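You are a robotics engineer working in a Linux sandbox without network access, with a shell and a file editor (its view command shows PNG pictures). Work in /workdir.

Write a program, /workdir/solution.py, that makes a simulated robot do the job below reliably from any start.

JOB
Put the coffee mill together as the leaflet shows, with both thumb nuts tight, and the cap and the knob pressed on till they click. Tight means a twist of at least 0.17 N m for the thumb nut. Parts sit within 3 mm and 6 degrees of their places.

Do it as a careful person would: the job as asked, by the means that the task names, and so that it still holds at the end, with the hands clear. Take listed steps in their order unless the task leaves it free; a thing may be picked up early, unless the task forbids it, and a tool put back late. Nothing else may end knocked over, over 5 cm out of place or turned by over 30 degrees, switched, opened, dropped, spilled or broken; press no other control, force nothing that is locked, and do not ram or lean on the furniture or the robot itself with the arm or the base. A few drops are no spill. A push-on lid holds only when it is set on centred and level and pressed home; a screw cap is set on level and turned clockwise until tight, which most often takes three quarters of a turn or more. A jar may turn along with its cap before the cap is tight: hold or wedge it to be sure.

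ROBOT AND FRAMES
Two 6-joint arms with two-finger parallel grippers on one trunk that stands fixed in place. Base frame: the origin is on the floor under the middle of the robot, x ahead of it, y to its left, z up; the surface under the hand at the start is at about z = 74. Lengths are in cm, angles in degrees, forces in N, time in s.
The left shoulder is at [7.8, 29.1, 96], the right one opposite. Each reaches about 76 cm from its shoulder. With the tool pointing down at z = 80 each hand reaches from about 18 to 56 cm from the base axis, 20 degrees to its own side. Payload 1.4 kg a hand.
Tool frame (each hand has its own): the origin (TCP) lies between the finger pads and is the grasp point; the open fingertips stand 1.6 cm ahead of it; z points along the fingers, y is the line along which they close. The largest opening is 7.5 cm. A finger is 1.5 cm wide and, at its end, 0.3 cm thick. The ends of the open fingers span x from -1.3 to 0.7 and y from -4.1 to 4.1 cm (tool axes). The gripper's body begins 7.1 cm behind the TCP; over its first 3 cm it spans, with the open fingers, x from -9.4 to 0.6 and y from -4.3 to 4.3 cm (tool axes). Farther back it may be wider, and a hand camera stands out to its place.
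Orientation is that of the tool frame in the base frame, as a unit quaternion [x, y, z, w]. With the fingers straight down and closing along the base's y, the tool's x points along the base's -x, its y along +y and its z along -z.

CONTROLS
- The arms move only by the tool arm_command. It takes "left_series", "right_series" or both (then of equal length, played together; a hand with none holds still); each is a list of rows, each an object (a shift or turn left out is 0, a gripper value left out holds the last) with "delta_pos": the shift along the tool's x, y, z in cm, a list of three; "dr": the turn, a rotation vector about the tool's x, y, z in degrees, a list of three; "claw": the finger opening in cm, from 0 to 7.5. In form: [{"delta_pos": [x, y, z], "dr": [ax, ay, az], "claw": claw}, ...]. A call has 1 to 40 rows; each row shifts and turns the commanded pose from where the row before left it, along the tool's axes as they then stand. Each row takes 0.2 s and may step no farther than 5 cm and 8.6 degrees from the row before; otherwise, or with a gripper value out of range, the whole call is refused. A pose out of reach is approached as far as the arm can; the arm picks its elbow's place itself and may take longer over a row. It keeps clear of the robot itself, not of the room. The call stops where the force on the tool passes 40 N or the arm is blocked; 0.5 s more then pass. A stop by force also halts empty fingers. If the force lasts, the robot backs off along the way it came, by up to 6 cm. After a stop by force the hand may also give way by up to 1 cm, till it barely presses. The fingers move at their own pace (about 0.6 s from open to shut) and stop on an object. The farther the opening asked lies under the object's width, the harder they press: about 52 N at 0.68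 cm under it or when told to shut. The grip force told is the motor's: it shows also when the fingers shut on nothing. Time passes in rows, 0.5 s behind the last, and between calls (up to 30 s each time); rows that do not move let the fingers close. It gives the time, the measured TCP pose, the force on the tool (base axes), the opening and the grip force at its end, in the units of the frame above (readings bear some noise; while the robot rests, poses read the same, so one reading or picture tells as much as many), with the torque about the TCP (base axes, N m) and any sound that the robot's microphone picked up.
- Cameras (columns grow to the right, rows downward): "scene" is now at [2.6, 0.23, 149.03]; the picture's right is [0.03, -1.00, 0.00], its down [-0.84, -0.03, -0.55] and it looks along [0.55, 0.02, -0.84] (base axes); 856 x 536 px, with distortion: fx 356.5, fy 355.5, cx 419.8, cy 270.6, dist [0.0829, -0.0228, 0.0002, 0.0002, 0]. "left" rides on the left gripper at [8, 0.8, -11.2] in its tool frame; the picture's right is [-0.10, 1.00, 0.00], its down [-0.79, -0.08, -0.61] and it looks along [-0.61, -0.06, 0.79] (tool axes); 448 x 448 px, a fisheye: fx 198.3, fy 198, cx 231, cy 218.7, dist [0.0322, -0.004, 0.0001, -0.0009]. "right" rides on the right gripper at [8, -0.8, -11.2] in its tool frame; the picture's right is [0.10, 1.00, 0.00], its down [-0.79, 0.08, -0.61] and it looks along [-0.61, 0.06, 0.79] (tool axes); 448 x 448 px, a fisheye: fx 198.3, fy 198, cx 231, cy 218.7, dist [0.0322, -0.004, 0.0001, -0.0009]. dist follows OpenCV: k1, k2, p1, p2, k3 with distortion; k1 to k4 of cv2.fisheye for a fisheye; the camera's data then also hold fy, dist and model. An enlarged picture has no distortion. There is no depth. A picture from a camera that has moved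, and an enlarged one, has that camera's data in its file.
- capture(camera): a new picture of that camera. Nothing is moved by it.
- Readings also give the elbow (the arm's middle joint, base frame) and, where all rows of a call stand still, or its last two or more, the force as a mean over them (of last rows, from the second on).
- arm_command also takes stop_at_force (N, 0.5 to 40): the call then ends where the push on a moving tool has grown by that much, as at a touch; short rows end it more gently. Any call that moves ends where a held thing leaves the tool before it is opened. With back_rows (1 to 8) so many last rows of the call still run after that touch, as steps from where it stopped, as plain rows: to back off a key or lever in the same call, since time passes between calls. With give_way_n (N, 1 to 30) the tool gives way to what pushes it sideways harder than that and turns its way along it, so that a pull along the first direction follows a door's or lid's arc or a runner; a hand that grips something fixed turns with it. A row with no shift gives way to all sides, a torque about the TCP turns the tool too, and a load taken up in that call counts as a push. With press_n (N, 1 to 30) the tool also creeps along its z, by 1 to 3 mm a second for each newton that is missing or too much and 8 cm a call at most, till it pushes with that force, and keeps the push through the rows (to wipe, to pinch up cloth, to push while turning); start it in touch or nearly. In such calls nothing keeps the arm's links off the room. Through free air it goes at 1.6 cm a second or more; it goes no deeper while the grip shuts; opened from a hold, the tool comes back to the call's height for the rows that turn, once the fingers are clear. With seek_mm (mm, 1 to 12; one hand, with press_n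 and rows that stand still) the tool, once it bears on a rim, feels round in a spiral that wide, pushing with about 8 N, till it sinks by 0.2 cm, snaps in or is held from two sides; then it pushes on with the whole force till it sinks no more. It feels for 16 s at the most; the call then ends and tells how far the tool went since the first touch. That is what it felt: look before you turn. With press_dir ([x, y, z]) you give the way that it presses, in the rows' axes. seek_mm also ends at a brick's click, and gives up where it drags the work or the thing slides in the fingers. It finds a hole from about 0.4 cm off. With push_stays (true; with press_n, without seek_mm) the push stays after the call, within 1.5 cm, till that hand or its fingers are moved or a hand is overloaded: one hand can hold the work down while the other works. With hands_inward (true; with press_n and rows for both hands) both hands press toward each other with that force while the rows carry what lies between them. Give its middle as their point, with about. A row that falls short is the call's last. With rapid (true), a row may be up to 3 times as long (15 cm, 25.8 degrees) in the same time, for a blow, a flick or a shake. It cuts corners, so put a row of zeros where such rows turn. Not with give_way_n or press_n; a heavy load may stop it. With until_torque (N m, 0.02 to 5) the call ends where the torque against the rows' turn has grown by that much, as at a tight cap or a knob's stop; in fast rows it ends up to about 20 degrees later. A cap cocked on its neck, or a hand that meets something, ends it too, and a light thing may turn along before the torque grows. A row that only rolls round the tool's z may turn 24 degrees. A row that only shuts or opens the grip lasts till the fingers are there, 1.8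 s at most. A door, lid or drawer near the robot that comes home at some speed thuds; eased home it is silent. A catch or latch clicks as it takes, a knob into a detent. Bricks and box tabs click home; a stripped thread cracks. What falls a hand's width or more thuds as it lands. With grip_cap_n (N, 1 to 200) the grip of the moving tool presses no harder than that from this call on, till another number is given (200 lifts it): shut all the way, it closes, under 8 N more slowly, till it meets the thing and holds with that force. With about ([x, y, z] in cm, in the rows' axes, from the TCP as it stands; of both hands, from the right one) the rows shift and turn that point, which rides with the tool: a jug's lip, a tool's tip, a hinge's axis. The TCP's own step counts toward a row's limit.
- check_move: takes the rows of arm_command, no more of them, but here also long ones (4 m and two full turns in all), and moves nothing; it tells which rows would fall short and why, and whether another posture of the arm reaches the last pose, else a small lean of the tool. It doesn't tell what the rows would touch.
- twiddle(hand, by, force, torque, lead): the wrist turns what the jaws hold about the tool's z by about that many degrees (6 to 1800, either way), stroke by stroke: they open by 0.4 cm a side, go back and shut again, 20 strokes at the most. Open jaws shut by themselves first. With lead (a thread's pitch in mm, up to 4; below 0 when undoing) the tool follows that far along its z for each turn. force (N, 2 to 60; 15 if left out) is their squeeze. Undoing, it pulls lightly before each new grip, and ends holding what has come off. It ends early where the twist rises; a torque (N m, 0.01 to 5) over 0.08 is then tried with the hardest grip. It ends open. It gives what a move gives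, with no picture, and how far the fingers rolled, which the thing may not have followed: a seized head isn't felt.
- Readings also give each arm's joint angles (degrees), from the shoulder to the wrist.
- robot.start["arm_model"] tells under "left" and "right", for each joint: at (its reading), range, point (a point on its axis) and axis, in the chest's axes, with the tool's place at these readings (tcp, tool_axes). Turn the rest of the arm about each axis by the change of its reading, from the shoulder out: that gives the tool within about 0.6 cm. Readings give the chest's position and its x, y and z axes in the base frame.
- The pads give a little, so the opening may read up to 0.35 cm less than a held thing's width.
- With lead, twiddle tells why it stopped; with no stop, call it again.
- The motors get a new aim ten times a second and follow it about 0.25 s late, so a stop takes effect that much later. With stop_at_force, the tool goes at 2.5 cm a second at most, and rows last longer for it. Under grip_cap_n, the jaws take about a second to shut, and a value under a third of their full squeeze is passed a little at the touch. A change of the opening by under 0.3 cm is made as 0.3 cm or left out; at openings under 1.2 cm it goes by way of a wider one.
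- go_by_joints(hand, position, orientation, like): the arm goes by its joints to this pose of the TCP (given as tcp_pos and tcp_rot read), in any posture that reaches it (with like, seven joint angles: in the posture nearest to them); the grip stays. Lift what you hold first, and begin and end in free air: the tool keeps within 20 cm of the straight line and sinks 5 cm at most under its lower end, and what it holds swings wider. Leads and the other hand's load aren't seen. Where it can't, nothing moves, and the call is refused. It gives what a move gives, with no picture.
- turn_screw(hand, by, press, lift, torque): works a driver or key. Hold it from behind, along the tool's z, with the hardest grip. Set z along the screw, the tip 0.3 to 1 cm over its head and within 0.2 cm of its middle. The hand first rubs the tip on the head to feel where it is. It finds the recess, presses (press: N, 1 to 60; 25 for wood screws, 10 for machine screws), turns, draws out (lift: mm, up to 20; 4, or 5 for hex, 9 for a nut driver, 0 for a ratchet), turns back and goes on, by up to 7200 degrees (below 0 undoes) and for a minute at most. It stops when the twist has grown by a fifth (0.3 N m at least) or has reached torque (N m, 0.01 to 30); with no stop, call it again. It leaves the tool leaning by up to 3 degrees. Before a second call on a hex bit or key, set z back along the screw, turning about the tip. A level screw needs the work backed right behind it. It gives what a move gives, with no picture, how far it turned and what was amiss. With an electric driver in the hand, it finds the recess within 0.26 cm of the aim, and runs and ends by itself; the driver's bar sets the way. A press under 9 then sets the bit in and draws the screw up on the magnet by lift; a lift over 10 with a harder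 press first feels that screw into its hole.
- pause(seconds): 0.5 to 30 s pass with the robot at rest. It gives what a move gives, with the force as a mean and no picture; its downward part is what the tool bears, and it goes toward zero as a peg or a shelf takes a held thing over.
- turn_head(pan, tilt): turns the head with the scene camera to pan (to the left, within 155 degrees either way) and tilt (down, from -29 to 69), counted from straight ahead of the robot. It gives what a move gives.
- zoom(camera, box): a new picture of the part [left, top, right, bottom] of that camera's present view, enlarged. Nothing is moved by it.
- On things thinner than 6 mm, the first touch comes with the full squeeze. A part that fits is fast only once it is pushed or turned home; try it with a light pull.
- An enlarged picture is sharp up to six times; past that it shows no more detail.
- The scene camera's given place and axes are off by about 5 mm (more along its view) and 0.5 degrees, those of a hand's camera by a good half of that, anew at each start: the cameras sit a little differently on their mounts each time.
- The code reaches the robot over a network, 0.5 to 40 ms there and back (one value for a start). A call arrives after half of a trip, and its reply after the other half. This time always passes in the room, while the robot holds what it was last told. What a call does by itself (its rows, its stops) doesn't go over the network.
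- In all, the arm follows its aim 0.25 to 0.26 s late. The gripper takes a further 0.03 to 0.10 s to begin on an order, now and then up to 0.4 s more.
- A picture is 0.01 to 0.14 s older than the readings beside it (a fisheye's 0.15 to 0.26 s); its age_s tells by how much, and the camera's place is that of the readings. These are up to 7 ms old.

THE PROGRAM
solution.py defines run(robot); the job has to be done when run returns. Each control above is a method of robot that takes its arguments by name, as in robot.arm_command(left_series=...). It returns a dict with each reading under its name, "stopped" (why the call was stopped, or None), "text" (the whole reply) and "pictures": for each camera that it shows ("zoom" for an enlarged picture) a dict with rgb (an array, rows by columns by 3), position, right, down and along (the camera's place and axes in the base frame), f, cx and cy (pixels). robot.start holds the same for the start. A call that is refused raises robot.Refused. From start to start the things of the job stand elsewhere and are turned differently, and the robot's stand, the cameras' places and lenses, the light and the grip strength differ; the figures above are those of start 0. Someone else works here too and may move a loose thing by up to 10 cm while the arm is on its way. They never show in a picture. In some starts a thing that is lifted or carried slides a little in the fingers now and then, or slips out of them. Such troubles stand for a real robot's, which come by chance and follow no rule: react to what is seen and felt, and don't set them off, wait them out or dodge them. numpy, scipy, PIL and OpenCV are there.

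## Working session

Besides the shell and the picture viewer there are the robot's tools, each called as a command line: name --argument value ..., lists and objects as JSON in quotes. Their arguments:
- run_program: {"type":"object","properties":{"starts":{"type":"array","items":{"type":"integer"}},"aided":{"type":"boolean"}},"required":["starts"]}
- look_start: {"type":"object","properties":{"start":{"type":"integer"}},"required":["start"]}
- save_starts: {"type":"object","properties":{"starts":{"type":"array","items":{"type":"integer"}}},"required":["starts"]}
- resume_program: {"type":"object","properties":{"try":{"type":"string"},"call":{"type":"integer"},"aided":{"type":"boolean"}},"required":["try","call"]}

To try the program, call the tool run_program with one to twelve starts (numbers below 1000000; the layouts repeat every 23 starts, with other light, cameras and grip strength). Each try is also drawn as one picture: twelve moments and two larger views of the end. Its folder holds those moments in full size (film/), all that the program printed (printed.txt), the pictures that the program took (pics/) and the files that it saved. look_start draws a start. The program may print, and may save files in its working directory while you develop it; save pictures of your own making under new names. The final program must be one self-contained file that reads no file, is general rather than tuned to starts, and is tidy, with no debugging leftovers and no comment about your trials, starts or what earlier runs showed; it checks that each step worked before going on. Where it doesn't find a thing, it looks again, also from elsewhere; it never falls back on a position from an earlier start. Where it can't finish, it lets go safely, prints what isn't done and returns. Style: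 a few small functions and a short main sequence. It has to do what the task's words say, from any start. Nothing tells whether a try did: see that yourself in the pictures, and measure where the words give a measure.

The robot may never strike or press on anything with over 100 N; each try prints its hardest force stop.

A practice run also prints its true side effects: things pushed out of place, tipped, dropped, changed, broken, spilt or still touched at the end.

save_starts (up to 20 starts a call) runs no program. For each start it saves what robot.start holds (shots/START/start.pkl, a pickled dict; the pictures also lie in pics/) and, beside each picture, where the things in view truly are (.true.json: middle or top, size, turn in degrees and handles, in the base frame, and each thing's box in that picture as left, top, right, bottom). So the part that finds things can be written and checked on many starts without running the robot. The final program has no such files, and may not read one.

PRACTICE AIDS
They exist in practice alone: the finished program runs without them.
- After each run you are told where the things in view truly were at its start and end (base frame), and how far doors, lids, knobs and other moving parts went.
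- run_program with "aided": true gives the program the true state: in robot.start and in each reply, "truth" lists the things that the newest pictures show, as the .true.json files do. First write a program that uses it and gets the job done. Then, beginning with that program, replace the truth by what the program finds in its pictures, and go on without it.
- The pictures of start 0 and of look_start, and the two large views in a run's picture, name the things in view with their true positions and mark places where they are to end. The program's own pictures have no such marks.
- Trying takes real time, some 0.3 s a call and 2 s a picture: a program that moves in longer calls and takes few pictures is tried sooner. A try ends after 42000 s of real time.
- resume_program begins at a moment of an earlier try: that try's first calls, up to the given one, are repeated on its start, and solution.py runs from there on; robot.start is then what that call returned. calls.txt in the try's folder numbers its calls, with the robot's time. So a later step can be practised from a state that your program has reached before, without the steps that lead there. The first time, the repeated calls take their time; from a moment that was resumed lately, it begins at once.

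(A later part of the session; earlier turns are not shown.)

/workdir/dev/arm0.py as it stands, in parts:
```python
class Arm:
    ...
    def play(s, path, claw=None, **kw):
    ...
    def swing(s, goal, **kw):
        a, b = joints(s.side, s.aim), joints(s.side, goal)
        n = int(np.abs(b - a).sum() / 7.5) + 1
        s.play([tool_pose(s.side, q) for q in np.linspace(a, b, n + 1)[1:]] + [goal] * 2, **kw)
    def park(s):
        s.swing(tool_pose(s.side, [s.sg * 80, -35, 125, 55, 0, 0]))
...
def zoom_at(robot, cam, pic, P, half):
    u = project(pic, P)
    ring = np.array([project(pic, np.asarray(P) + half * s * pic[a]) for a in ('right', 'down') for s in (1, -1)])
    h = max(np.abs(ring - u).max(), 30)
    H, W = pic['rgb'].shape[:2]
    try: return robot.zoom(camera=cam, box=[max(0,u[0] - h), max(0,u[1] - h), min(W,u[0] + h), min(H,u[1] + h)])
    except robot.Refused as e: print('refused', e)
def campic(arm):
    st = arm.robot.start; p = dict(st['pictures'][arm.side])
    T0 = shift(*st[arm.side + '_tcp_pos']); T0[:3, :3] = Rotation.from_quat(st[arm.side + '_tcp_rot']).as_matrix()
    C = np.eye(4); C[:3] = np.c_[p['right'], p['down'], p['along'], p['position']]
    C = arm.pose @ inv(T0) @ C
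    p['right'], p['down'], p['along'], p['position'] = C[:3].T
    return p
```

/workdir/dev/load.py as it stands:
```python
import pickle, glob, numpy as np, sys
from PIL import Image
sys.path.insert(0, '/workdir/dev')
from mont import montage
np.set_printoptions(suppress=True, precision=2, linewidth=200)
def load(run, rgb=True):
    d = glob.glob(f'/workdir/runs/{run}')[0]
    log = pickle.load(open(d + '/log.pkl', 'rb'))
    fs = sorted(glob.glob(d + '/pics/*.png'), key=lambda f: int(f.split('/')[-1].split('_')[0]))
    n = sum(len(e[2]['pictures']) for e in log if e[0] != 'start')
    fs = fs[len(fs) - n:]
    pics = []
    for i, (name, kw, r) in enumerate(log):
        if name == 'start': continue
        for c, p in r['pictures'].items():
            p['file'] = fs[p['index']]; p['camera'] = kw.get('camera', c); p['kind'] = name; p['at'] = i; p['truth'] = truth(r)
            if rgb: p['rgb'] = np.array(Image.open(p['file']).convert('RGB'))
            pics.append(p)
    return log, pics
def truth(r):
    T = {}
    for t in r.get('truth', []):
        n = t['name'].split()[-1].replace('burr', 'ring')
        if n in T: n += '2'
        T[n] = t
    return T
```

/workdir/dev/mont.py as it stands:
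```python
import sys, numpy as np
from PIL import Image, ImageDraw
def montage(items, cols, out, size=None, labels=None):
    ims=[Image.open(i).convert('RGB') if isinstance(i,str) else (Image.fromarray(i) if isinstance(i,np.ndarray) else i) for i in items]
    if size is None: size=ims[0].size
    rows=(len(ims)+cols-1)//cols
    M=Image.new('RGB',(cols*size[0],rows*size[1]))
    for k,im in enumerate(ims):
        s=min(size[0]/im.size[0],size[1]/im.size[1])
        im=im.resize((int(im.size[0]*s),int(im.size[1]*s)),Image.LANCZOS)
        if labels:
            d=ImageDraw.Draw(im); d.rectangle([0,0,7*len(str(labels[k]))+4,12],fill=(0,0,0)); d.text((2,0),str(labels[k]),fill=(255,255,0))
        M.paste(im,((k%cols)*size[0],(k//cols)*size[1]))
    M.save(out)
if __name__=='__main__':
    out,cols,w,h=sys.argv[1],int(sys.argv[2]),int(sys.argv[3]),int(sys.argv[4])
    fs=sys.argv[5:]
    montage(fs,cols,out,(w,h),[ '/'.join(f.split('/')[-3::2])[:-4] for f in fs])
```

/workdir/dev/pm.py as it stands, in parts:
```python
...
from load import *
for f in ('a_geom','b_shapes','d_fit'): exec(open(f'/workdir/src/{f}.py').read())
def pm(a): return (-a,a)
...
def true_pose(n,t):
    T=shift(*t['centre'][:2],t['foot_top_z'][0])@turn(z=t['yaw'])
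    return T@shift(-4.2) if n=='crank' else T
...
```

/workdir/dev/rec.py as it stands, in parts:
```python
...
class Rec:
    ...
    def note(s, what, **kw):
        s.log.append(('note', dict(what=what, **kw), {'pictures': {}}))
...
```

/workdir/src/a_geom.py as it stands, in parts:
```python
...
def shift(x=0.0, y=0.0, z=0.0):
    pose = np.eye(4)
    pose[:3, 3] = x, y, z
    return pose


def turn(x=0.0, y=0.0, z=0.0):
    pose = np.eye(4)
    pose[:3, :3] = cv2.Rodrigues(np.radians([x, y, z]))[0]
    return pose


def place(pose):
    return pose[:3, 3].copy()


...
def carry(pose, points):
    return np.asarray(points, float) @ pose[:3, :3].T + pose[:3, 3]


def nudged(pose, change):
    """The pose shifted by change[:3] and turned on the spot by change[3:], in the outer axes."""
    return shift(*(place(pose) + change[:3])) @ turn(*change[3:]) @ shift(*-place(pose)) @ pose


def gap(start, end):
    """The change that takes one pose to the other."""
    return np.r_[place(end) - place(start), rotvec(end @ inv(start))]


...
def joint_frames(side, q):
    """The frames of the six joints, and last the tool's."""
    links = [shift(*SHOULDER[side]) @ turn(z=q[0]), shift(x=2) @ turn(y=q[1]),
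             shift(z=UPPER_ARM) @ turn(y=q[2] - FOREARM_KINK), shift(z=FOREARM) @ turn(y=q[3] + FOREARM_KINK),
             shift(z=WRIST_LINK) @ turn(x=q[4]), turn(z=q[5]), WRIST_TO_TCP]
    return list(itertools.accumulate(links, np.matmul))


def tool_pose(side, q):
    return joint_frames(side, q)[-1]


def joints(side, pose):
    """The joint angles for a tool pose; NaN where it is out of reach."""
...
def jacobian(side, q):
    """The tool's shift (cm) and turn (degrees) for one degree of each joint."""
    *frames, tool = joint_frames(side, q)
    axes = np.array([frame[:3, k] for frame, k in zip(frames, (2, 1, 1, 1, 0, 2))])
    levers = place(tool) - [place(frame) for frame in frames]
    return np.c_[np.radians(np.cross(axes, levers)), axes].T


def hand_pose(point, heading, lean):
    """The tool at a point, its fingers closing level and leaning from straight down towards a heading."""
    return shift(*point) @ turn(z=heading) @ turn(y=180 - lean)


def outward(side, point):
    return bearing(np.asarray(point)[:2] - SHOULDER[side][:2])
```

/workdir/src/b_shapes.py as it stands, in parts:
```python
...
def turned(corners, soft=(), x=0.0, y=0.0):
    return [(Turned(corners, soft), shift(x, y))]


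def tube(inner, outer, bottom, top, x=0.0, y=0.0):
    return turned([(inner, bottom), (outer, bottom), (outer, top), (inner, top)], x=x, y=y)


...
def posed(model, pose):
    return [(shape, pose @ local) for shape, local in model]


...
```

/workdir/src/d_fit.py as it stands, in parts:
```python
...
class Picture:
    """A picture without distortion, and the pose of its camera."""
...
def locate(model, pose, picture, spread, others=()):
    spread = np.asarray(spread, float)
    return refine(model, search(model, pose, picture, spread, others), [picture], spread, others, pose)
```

View /workdir/tmp/a.png

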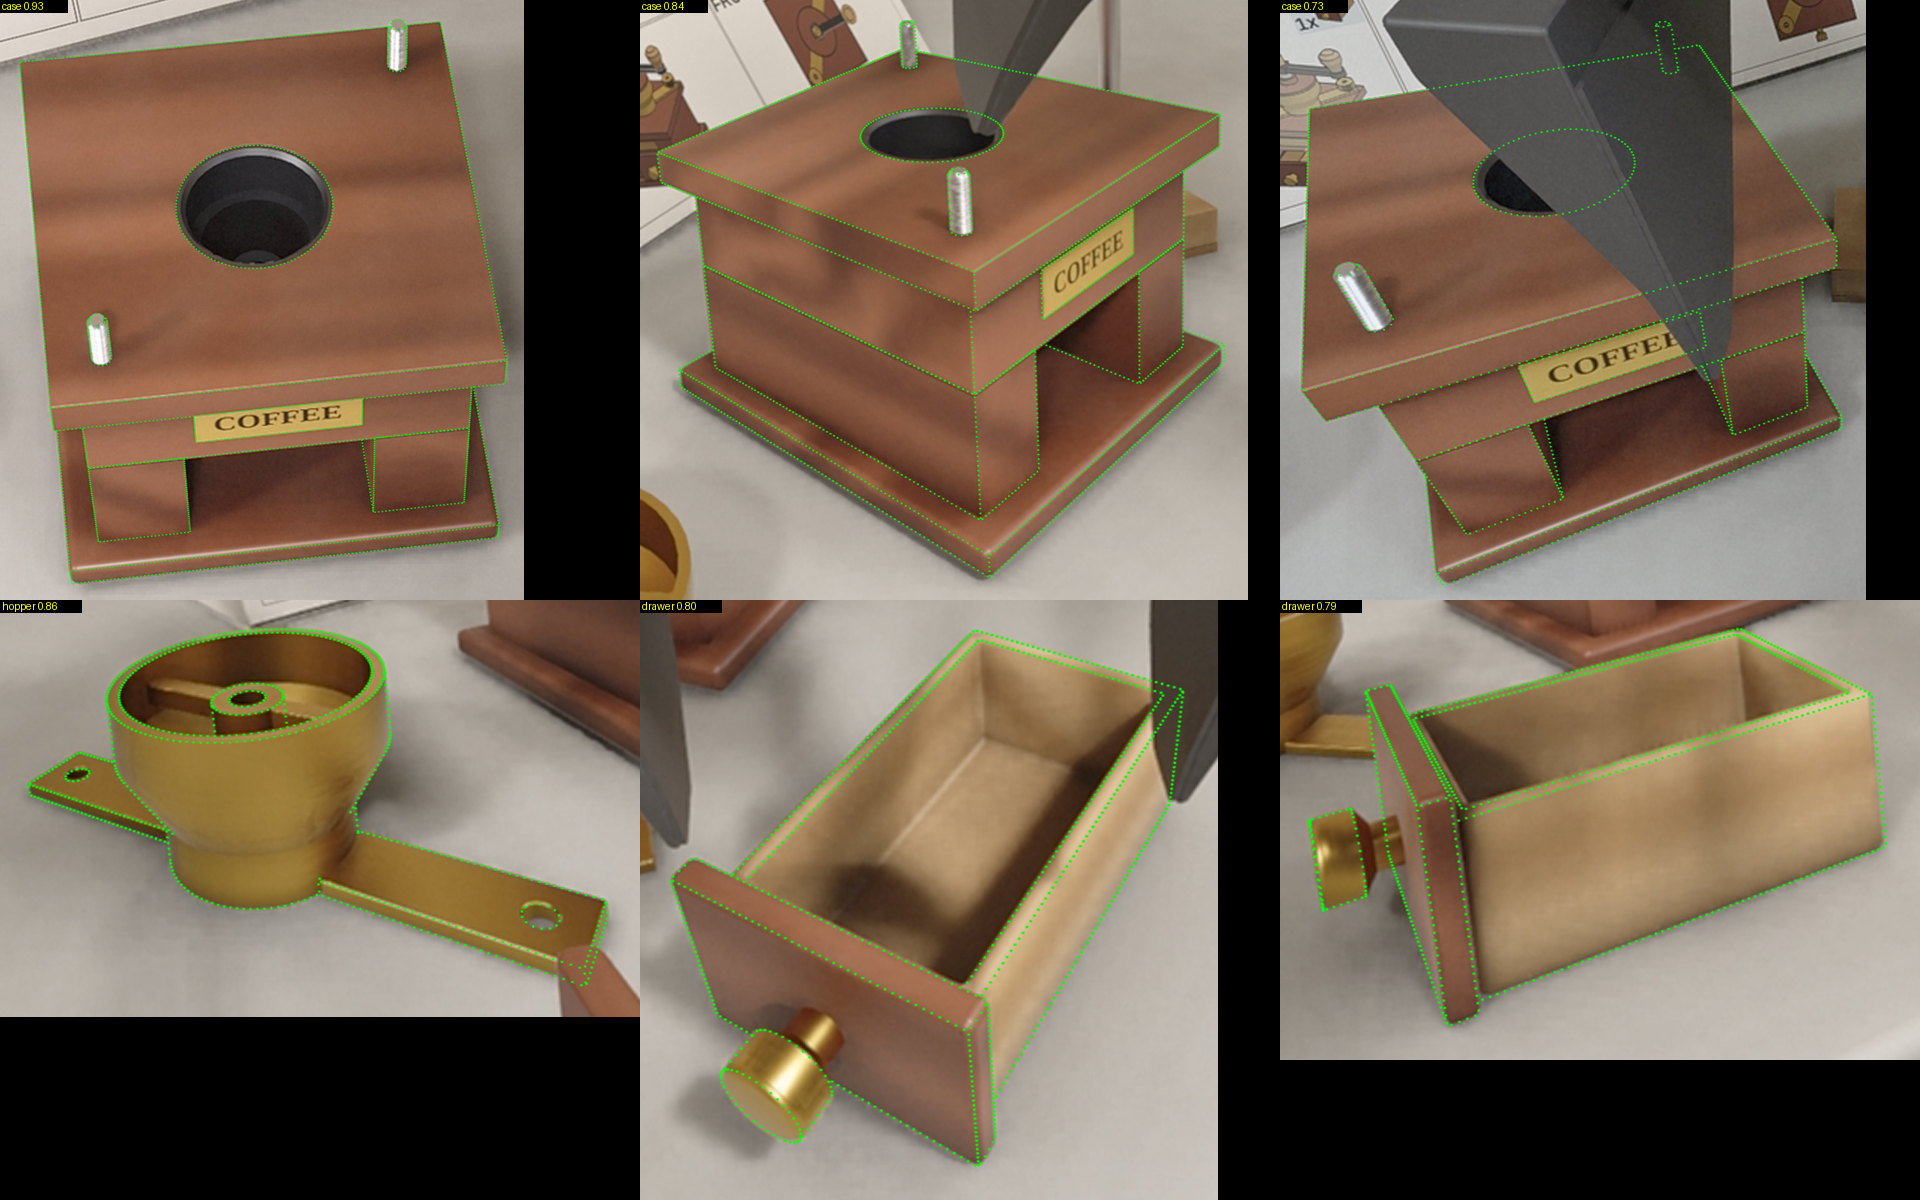

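```bash
cd /workdir; cat > src/c_parts.py <<'EOF'
# ---------------------------------------------------------------- the parts, each standing on z = 0

DECK = 9.4
STUD = [(0, DECK), (0.285, DECK), (0.285, 11.06), (0.22, 11.2), (0, 11.2)]
MODEL = {
    "case": box((-6.6, 6.6), (-6.6, 6.6), (8.27, DECK)) + box((-6.77, 6.77), (-6.77, 6.77), (0.1, 0.83))
    + box((-5.8, 5.8), (-5.8, 5.8), (4.98, 8.27)) + box((-5.8, -2.9), (-5.8, 5.8), (0.83, 4.98))
    + box((2.9, 5.8), (-5.8, 5.8), (0.83, 4.98)) + box((-5.7, 5.7), (4.2, 5.8), (0.83, 4.98))
    + box((-2.5, 2.5), (-5.81, -5.5), (5.77, 7.37)) + turned([(2.35, DECK), (0, DECK + 0.01)])
    + turned(STUD, [2], 5, 5) + turned(STUD, [2], -5, -5),
    "holder": box((-3, 3), (-3, 3), (0, 2)),
    "shaft": turned([(0, 1), (0.7, 1), (0.7, 2.4), (1.3, 2.4), (1.3, 2.9), (0.55, 5.13), (0.445, 5.13), (0.445, 11.2),
                     (0, 11.2)], [4]) + box((-0.29, 0.29), (-0.29, 0.29), (11.2, 12.45))
    + turned([(0, 12.45), (0.245, 12.45), (0.245, 13.3), (0.16, 13.4), (0, 13.4)], [2]),
    "ring": turned([(1.635, 0), (1.92, 0), (2.016, 0.12), (2.016, 2.8), (1.635, 2.8), (1.2, 1.4)], [0, 1, 5]),
    "hopper": turned([(1.6, 0), (2.5, 0), (2.5, 1.25), (3.593, 2.99), (3.593, 4.6), (3.287, 4.6), (3.287, 2.99),
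                      (1.6, 1.25)], [0, 2, 3, 6, 7])
    + turned([(0.484, 3), (0.947, 3), (0.947, 4), (0.484, 4)], [0, 1])
    + box((2.3, 8.167), (-1.09, 1.09), (0, 0.36)) + turned([(0.378, 0.36), (0, 0.37)], x=7.08)
    + box((-8.167, -2.3), (-1.09, 1.09), (0, 0.36)) + turned([(0.378, 0.36), (0, 0.37)], x=-7.08),
    "nut": turned([(0.326, 0), (0.73, 0), (0.73, 0.41), (1.209, 0.41), (1.209, 1.39), (0.326, 1.39)], [0]),
    "lid": turned([(0.505, 0), (2.9, 0), (2.9, 0.28), (3.504, 0.28), (3.504, 0.706), (1.198, 0.706), (1.198, 1.71),
                   (0.505, 1.71)], [0]),
    "spacer": turned([(0.479, 0), (0.896, 0), (0.896, 1.02), (0.479, 1.02)], [0]),
    "crank": box((-0.887, 0.887), (-0.887, 0.887), (0, 1.136)) + box((-0.344, 0.344), (-0.344, 0.344), (0.8, 1.138))
    + box((0.7, 7.4), (-0.576, 0.576), (0.04, 0.713))
    + turned([(0, 0), (1.087, 0), (1.087, 0.88), (0.29, 0.88), (0.29, 1.98), (0.21, 2.08), (0, 2.08)], [4], x=8.21),
    "cap": turned([(0, 0), (0.785, 0), (0.785, 1.096), (0.71, 1.452), (0.333, 1.772), (0, 1.772)], [3, 4]),
    "knob": turned([(0, 0), (0.775, 0), (0.993, 0.873), (1.446, 1.955), (1.446, 2.829), (0.897, 3.436), (0, 3.436)], [2, 3]),
    "drawer": box((-2.745, 2.745), (-3.9, 6.06), (0, 3.6)) + box((-2.415, 2.415), (-3.34, 5.73), (3.3, 3.602))
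    + box((-3.145, 3.145), (-4.28, -3.67), (0.06, 4.29)) + posed(tube(0, 0.87, 5.2, 6.06), shift(z=2.08) @ turn(x=90)),
}


EOF
cd dev; sed -i "s/('a_geom','b_shapes','d_fit')/('a_geom','b_shapes','c_parts','d_fit')/" pm.py; cat > t2.py <<'EOF'
from pm import *
from scipy.optimize import least_squares
import os
if not os.path.exists('kin.pkl'):
    D={}
    for s in (0,23,46):
        log,pics=load(f'006_start{s}')
        for p in pics:
            kw=log[p['at']-1][1]
            if kw.get('part')!='case' or p['camera']=='scene': continue
            pic=Picture(p); T=true_pose('case',kw['truth'])
            f=locate(MODEL['case'],T,pic,[.8,.8,.8,3,3,3])
            D.setdefault((s,p['camera']),[]).append((kw['pose'],pic.pose,T@inv(f.pose)@pic.pose,f.share,log[p['at']-2][1]['aim']))
    pickle.dump(D,open('kin.pkl','wb'))
D=pickle.load(open('kin.pkl','rb'))
def grav(side,q):
    F=joint_frames(side,q); m=[(1.4,(place(F[1])+place(F[2]))/2,1),(1.0,(place(F[2])+place(F[3]))/2,2),(.45,place(F[4]),3),(1.0,carry(F[5],[0,0,6]),5)]
    ax=[f[:3,k] for f,k in zip(F,(2,1,1,1,0,2))]
    return np.array([sum(ax[j]@np.cross(c-place(F[j]),[0,0,-.0981*w]) for w,c,l in m if l>=j) for j in range(6)])
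for (s,side),d in D.items():
    print(s,side,'share',np.array([x[3] for x in d]))
    d=[x for x in d if x[3]>.6]
    E=np.array([gap(P,Ct@inv(C)@P) for P,C,Ct,_,_ in d]); print('  tool err mean',E.mean(0),'sd',E.std(0))
    Q=[joints(side,x[0]) for x in d]; G=[grav(side,q) for q in Q]
    def res(x,prior=True):
        r=[gap(tool_pose(side,q+x[:6]+x[12:18]*g)@nudged(inv(P)@C,x[6:12])@inv(inv(P)@C),Ct@inv(C)@P)/[.1,.1,.1,.3,.3,.3] for (P,C,Ct,_,_),q,g in zip(d,Q,G)]
        return np.r_[np.concatenate(r),x/([2]*6+[.2]*3+[.3]*3+[.5]*6)] if prior else np.array(r)*[.1,.1,.1,.3,.3,.3]
    r=least_squares(res,np.zeros(18)); print('  offs',r.x[:6],'mount',r.x[6:12],'sag',r.x[12:],'\n  res sd',res(r.x,False).std(0))
    R=res(r.x,False); dq=np.array([np.linalg.solve(jacobian(side,q),e) for q,e in zip(Q,R)]); print('  joint res',dq.std(0))
EOF
python3 t2.py
```

```text
0 left share [0.8  0.84 0.81 0.86 0.84 0.84 0.87 0.86 0.79 0.82 0.79 0.81 0.84 0.86 0.8  0.85 0.77 0.84]
  tool err mean [-0.09  0.1   0.02  2.32 -1.27 -1.92] sd [0.13 0.1  0.1  0.3  0.55 0.4 ]
  offs [-0.64 -0.14 -1.17 -0.49 -1.36  2.37] mount [ 0.05 -0.11 -0.24 -0.39  0.01  0.11] sag [-0.    0.03  0.26  0.11  0.22  0.  ] 
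  res sd [0.07 0.09 0.08 0.13 0.12 0.14]
  joint res [0.15 0.24 0.48 0.39 0.1  0.14]
0 right share [0.84 0.51 0.88 0.87 0.85 0.79 0.72 0.78 0.64 0.81 0.84 0.63 0.78 0.84 0.86 0.49 0.87 0.73]
  tool err mean [ 0.3  -0.49 -0.65 -3.14  1.09 -1.23] sd [0.17 0.18 0.2  0.39 0.5  0.36]
  offs [-0.2   2.87 -2.83  2.3   1.78  0.08] mount [-0.17  0.19  0.1   0.48  0.09 -0.09] sag [-0.   -0.14  0.21  0.27 -0.36  0.  ] 
  res sd [0.09 0.19 0.07 0.28 0.23 0.12]
  joint res [0.32 0.41 0.79 0.73 0.22 0.26]
23 left share [0.79 0.82 0.77 0.82 0.79 0.82 0.84 0.83 0.79 0.8  0.76 0.77 0.82 0.79 0.75 0.8  0.75 0.81]
  tool err mean [ 0.25  0.12 -0.17  1.95 -1.28 -1.97] sd [0.08 0.1  0.09 0.28 0.39 0.33]
  offs [-0.49 -0.1  -0.82 -0.6  -1.38  2.41] mount [-0.05  0.01  0.09  0.04 -0.06  0.05] sag [-0.    0.03  0.19  0.18  0.03  0.  ] 
  res sd [0.06 0.09 0.08 0.14 0.08 0.14]
  joint res [0.17 0.17 0.37 0.33 0.15 0.11]
23 right share [0.84 0.51 0.86 0.81 0.82 0.81 0.72 0.76 0.6  0.77 0.83 0.62 0.78 0.79 0.82 0.47 0.84 0.69]
  tool err mean [-0.61 -0.87 -0.43 -2.92  1.58 -0.97] sd [0.21 0.42 0.35 0.41 0.53 0.31]
  offs [-0.03  2.44 -2.67  2.26  1.57  0.2 ] mount [ 0.49  0.1  -0.51  0.24  0.32 -0.05] sag [ 0.   -0.12  0.22  0.47 -0.01  0.  ] 
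  res sd [0.1  0.2  0.07 0.34 0.21 0.17]
  joint res [0.33 0.48 0.9  0.79 0.29 0.28]
46 left share [0.81 0.87 0.8  0.88 0.84 0.82 0.87 0.86 0.79 0.81 0.83 0.86 0.84 0.87 0.83 0.85 0.81 0.86]
  tool err mean [ 0.23  0.38 -0.25  2.22 -1.46 -1.67] sd [0.14 0.15 0.1  0.28 0.51 0.4 ]
  offs [-0.58 -0.58 -0.73 -0.66 -1.42  2.35] mount [-0.05  0.2   0.14 -0.42 -0.12 -0.04] sag [0.   0.06 0.26 0.06 0.09 0.  ] 
  res sd [0.06 0.08 0.07 0.15 0.12 0.16]
  joint res [0.15 0.2  0.38 0.33 0.16 0.11]
46 right share [0.83 0.53 0.8  0.85 0.8  0.79 0.72 0.76 0.61 0.81 0.82 0.6  0.75 0.78 0.81 0.46 0.85 0.75]
  tool err mean [ 0.37 -0.51 -1.01 -3.04  1.49 -0.9 ] sd [0.17 0.22 0.15 0.29 0.45 0.34]
  offs [-0.18  2.58 -1.7   2.03  1.75 -0.05] mount [-0.26  0.05  0.38  0.01  0.4  -0.02] sag [ 0.   -0.12  0.09  0.25 -0.36  0.  ] 
  res sd [0.08 0.17 0.06 0.27 0.19 0.14]
  joint res [0.29 0.38 0.73 0.65 0.24 0.24]
```

```bash
cd /workdir
cat src/a_geom.py dev/arm0.py dev/rec.py > solution.py; cat >> solution.py <<'EOF'
def main(robot):
    L, R = Arm(robot, 'left'), Arm(robot, 'right')
    L.park()
    robot.turn_head(pan=0, tilt=50)
    sc = robot.capture(camera='scene')['pictures']['scene']
    for q6, w in ((90, 0), (-90, 0), (0, 0), (0, 7.5)):
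        R.swing(tool_pose('right', [35, 0, 100, -30, -40, q6]), claw=w); R.play([R.aim] * 4)
        robot.note('view', part='hand', pose=R.pose, w=R.w)
        zoom_at(robot, 'scene', sc, carry(R.pose, [-1, 0, -7]), 13)
    R.swing(hand_pose([42, -8, 97], 45, 0), claw=0)
    L.swing(hand_pose([32, 6, 99], -50, 50))
    for w in (0, 7.5):
        R.play([R.aim] * 5, claw=w)
        robot.note('view', part='hand', pose=R.pose, w=R.w)
        zoom_at(robot, 'left', campic(L), carry(R.pose, [0, 0, -5]), 11)
        robot.note('view', part='hand', pose=R.pose, w=R.w)
        zoom_at(robot, 'left', campic(L), carry(R.pose, [0, 0, -1]), 4.5)
    L.park()
    for lean, p in ((20, [41, -7, 76.3]), (0, [36, -12, 76.3])):
        P = hand_pose(p, outward('right', p), lean)
        R.swing(shift(z=8) @ P, claw=0); R.swing(P)
        for dz in (0, .5, 1, 1.5, 2, 3, 4, 3, 2, 1, 0):
            R.play([shift(z=-dz) @ P] * 4)
            print(dz, gap(P, R.pose), R.r['right_mean force'], R.r['right_wrist_torque'], joints('right', R.pose) - joints('right', R.aim))
            if norm(R.F) > 25: break
        R.play([shift(z=-1.5) @ P] * 3)
        for d in ([0, 1.5], [0, -1.5], [1.5, 0], [-1.5, 0]):
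            R.play([shift(*d, -1.5) @ P] * 4)
            print(d, gap(P, R.pose), R.r['right_mean force'], R.r['right_wrist_torque'], joints('right', R.pose) - joints('right', R.aim))
        R.swing(shift(z=8) @ P)
EOF
python3 - <<'EOF'
import sys; sys.path.insert(0,'dev')
from load import *
for c in ('left','right'):
  out=[]
  for s in (0,23,46,1,24,47,2,25):
    st=pickle.load(open(f'shots/{s}/start.pkl','rb')); g=st['pictures'][c]['rgb'].astype(float).sum(2)
    row=g[400:410].mean(0); d=np.abs(np.diff(row)); out.append((int(150+d[150:215].argmax()),int(250+d[250:320].argmax())))
  print(c,out)
EOF
```

```text
left [(184, 293), (183, 292), (178, 287), (185, 294), (183, 293), (185, 296), (183, 312), (188, 298)]
right [(164, 274), (169, 273), (167, 278), (168, 278), (174, 280), (168, 275), (166, 274), (169, 276)]
```

run_program --starts '[0]' --aided true

```text
start 0: the program ran to its end; ended at 115 s after 63 calls; force stops 0; side effects: none; picture: runs/007_start0/film.png
truly, at the start (base frame, cm): coffee mill case middle [55.6, 2.8, 79.7], turned -83.0 degrees; burr shaft middle [58.6, -10.3, 81.7], turned -109.0 degrees; ring burr middle [43.5, -20.0, 75.4], turned -13.0 degrees; bean hopper middle [51.5, 20.0, 76.3], turned 2.0 degrees; hopper lid middle [42.6, 33.9, 74.8], turned -73.0 degrees; steel spacer middle [38.2, -31.6, 74.5], turned -56.0 degrees; mill crank middle [47.5, -32.6, 75.0], turned -61.0 degrees; grounds drawer middle [37.8, 13.1, 76.2], turned 178.0 degrees; thumb nut middle [62.9, 32.6, 74.7], turned 46.0 degrees; thumb nut middle [38.9, 24.4, 74.7], turned -173.0 degrees; shaft cap middle [51.3, -23.8, 74.9], turned -151.0 degrees; crank knob middle [50.6, -17.6, 75.7], turned -29.0 degrees; shaft holder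 middle [58.6, -10.3, 75.0], turned -109.0 degrees
truly, at the end (base frame, cm): coffee mill case middle [55.8, 2.9, 79.7], turned -82.0 degrees; burr shaft middle [58.6, -10.3, 81.7], turned -109.0 degrees; ring burr middle [43.5, -20.0, 75.4], turned -13.0 degrees; bean hopper middle [51.5, 20.0, 76.3], turned 2.0 degrees; hopper lid middle [42.6, 33.9, 74.8], turned -73.0 degrees; steel spacer middle [38.2, -31.6, 74.5], turned -56.0 degrees; mill crank middle [47.5, -32.6, 75.0], turned -61.0 degrees; grounds drawer middle [37.8, 13.1, 76.2], turned 178.0 degrees; thumb nut middle [62.9, 32.6, 74.7], turned 46.0 degrees; thumb nut middle [38.9, 24.4, 74.7], turned -173.0 degrees; shaft cap middle [51.3, -23.8, 74.9], turned -151.0 degrees; crank knob middle [50.6, -17.6, 75.7], turned -29.0 degrees; shaft holder middle [58.6, -10.3, 75.0], turned -109.0 degrees
0.18, -0.46, -0.05] [ 1.11  1.88 -4.51 -3.02 -1.09  1.89]
0 [ 2.3   3.15 -0.09  4.55 -3.58 -0.24] [2.33, 1.23, -0.95] [0.0, 0.02, 0.0] [ 1.13  3.12 -4.09 -4.57 -1.11  1.95]
[0, 1.5] [ 2.29  3.93 -0.21  3.55 -3.7  -1.27] [-7.56, -6.5, 6.47] [0.42, -0.79, -0.13] [ 0.66  0.78 -3.96 -1.86  0.05  2.07]
[0, -1.5] [ 2.55  3.36 -0.16  7.46 -4.37  0.54] [0.32, 3.07, 4.88] [-0.08, 0.07, -0.05] [ 2.16  1.75 -4.98 -4.59 -2.94  3.07]
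[1.5, 0] [ 2.93  3.35  0.09  4.99 -2.37  0.02] [-10.53, -5.19, 8.11] [0.48, -1.13, -0.13] [ 1.58  0.21 -3.76 -1.22 -2.09  2.54]
[-1.5, 0] [ 2.59  3.77 -0.15  6.36 -6.85 -0.72] [3.69, 0.55, 2.62] [-0.01, 0.1, 0.04] [ 0.58  2.13 -5.25 -6.13 -0.65  1.73]
0 [ 2.4   3.26 -0.36  4.95 -4.1  -0.05] [0.07, 0.08, 0.59] [-0.02, 0.01, -0.01] [ 1.29  2.1  -3.85 -4.37 -1.98  1.45]
0.5 [ 2.35  3.26 -0.67  4.91 -3.99 -0.05] [-0.48, -0.6, 4.45] [0.01, -0.05, 0.0] [ 1.32  1.85 -3.92 -3.93 -2.02  1.47]
1 [ 2.36  3.25 -0.7   4.91 -3.99 -0.05] [-0.87, -0.59, 5.16] [-0.03, -0.04, 0.03] [ 1.3   1.21 -4.08 -3.13 -2.02  1.45]
1.5 [ 2.35  3.29 -0.72  4.8  -4.02 -0.05] [-2.71, -2.04, 7.67] [-0.05, 0.01, 0.01] [ 1.4   0.58 -4.29 -2.26 -1.9   1.55]
2 [ 2.37  3.28 -0.77  4.71 -3.69 -0.08] [-3.45, -2.25, 9.05] [-0.05, 0.06, 0.0] [ 1.33  0.22 -4.9  -0.96 -2.    1.51]
3 [ 2.33  3.29 -0.88  4.46 -3.64  0.06] [-3.92, -3.4, 14.38] [-0.06, 0.04, 0.05] [ 1.46 -1.   -5.17  0.71 -1.81  1.48]
4 [ 2.37  3.34 -0.94  4.22 -3.23  0.03] [-4.35, -2.99, 18.54] [-0.13, 0.06, 0.05] [ 1.47 -1.93 -6.11  3.05 -1.83  1.52]
3 [ 2.37  3.33 -0.87  4.22 -3.23  0.03] [0.68, 0.27, 12.89] [-0.13, 0.16, 0.04] [ 1.46 -0.54 -6.04  1.59 -1.83  1.51]
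2 [ 2.36  3.32 -0.78  4.37 -3.31 -0.08] [1.95, 1.18, 8.24] [-0.11, 0.18, 0.0] [ 1.42  0.66 -5.66 -0.14 -1.91  1.58]
1 [ 2.39  3.3  -0.69  4.6  -3.72 -0.08] [2.69, 1.52, 4.31] [-0.12, 0.1, -0.03] [ 1.38  1.6  -4.82 -2.38 -1.89  1.55]
0 [ 2.21  3.16 -0.64  4.46 -3.64 -0.08] [2.13, 1.14, -0.67] [-0.03, 0.03, 0.01] [ 1.38  2.6  -3.95 -4.12 -1.81  1.55]
[0, 1.5] [ 2.11  3.42 -0.79  2.41 -3.14 -0.22] [-1.01, -4.05, 6.16] [0.0, 0.07, 0.03] [ 0.49  0.73 -4.15 -0.53 -0.29  0.72]
[0, -1.5] [ 2.33  2.86 -0.7   6.16 -3.77  0.06] [1.59, 4.09, 6.82] [-0.13, 0.11, 0.0] [ 2.29  1.01 -5.2  -2.23 -3.3   2.42]
[1.5, 0] [ 2.41  2.98 -0.81  4.39 -0.81 -0.19] [-5.06, -2.89, 6.09] [0.0, 0.02, 0.01] [ 1.53  0.74 -3.86  0.14 -3.32  1.81]
[-1.5, 0] [ 2.03  3.3  -0.7   5.15 -5.71 -0.52] [3.58, -0.01, 6.92] [-0.02, 0.16, 0.02] [ 0.7   0.92 -5.22 -3.3  -1.19  1.3 ]
real 88 cpu 1 pics 9
```

```bash
cd /workdir; head -12 runs/007_start0/printed.txt | cut -c1-420; python3 - <<'EOF'
import sys; sys.path.insert(0,'dev')
from load import *
log,pics=load('007_start0')
montage([p['rgb'][:,160:697] if p['camera']=='scene' else p['rgb'][::-1,::-1].copy() for p in pics[1:]],4,'tmp/a.png',(480,480),[p['index'] for p in pics[1:]])
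EOF
```

```text
['t: 41.2', 'right hand out of reach, approached as far as the arm can: row 39 (row 39: joint 4 at its end (1 is at the shoulder); short by 0.4 cm and 2.0 degrees)']
['t: 42.0', 'right hand out of reach, approached as far as the arm can: row 1 (row 1: joint 4 at its end (1 is at the shoulder); short by 0.4 cm and 2.0 degrees)']
0 [ 2.39  3.15  0.5   5.05 -4.07 -0.14] [-0.06, -0.1, 0.9] [-0.03, 0.03, 0.01] [ 1.    2.08 -3.61 -4.68 -1.33  1.81]
0.5 [ 2.35  3.16 -0.09  4.84 -3.75 -0.18] [-0.61, -0.94, 1.08] [-0.01, 0.0, 0.01] [ 1.04  2.34 -4.   -4.17 -1.3   1.87]
1 [ 2.37  3.18 -0.16  4.87 -3.86 -0.18] [-2.0, -2.04, 4.29] [0.0, -0.01, 0.07] [ 1.06  1.7  -4.08 -3.56 -1.26  1.88]
1.5 [ 2.37  3.19 -0.2   4.87 -3.86 -0.18] [-3.12, -2.92, 6.5] [-0.02, -0.01, 0.05] [ 1.07  1.04 -4.22 -2.76 -1.25  1.89]
2 [ 2.33  3.17 -0.27  4.87 -3.86 -0.18] [-4.78, -4.11, 9.8] [-0.08, 0.0, -0.02] [ 1.08  0.32 -4.17 -2.09 -1.25  1.9 ]
3 [ 2.37  3.2  -0.37  4.57 -3.72 -0.1 ] [-7.99, -6.52, 15.23] [-0.05, 0.07, -0.02] [ 1.15 -0.83 -4.85  0.03 -1.1   1.82]
4 [ 2.35  3.21 -0.42  4.54 -3.61 -0.1 ] [-9.43, -7.34, 20.35] [-0.11, 0.1, 0.05] [ 1.16 -2.28 -5.03  1.76 -1.13  1.83]
3 [ 2.38  3.19 -0.38  4.55 -3.58 -0.24] [-6.21, -4.34, 13.96] [0.01, -0.11, 0.0] [ 1.11 -0.74 -5.02  0.24 -1.12  1.93]
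2 [ 2.36  3.21 -0.27  4.55 -3.58 -0.24] [-3.99, -3.35, 9.13] [0.18, -0.37, -0.05] [ 1.15  0.62 -4.88 -1.27 -1.1   1.96]
1 [ 2.39  3.18 -0.16  4.59 -3.71 -0.21] [-1.56, -0.94, 3.66] [0.18, -0.46, -0.05] [ 1.11  1.88 -4.51 -3.02 -1.09  1.89]
```

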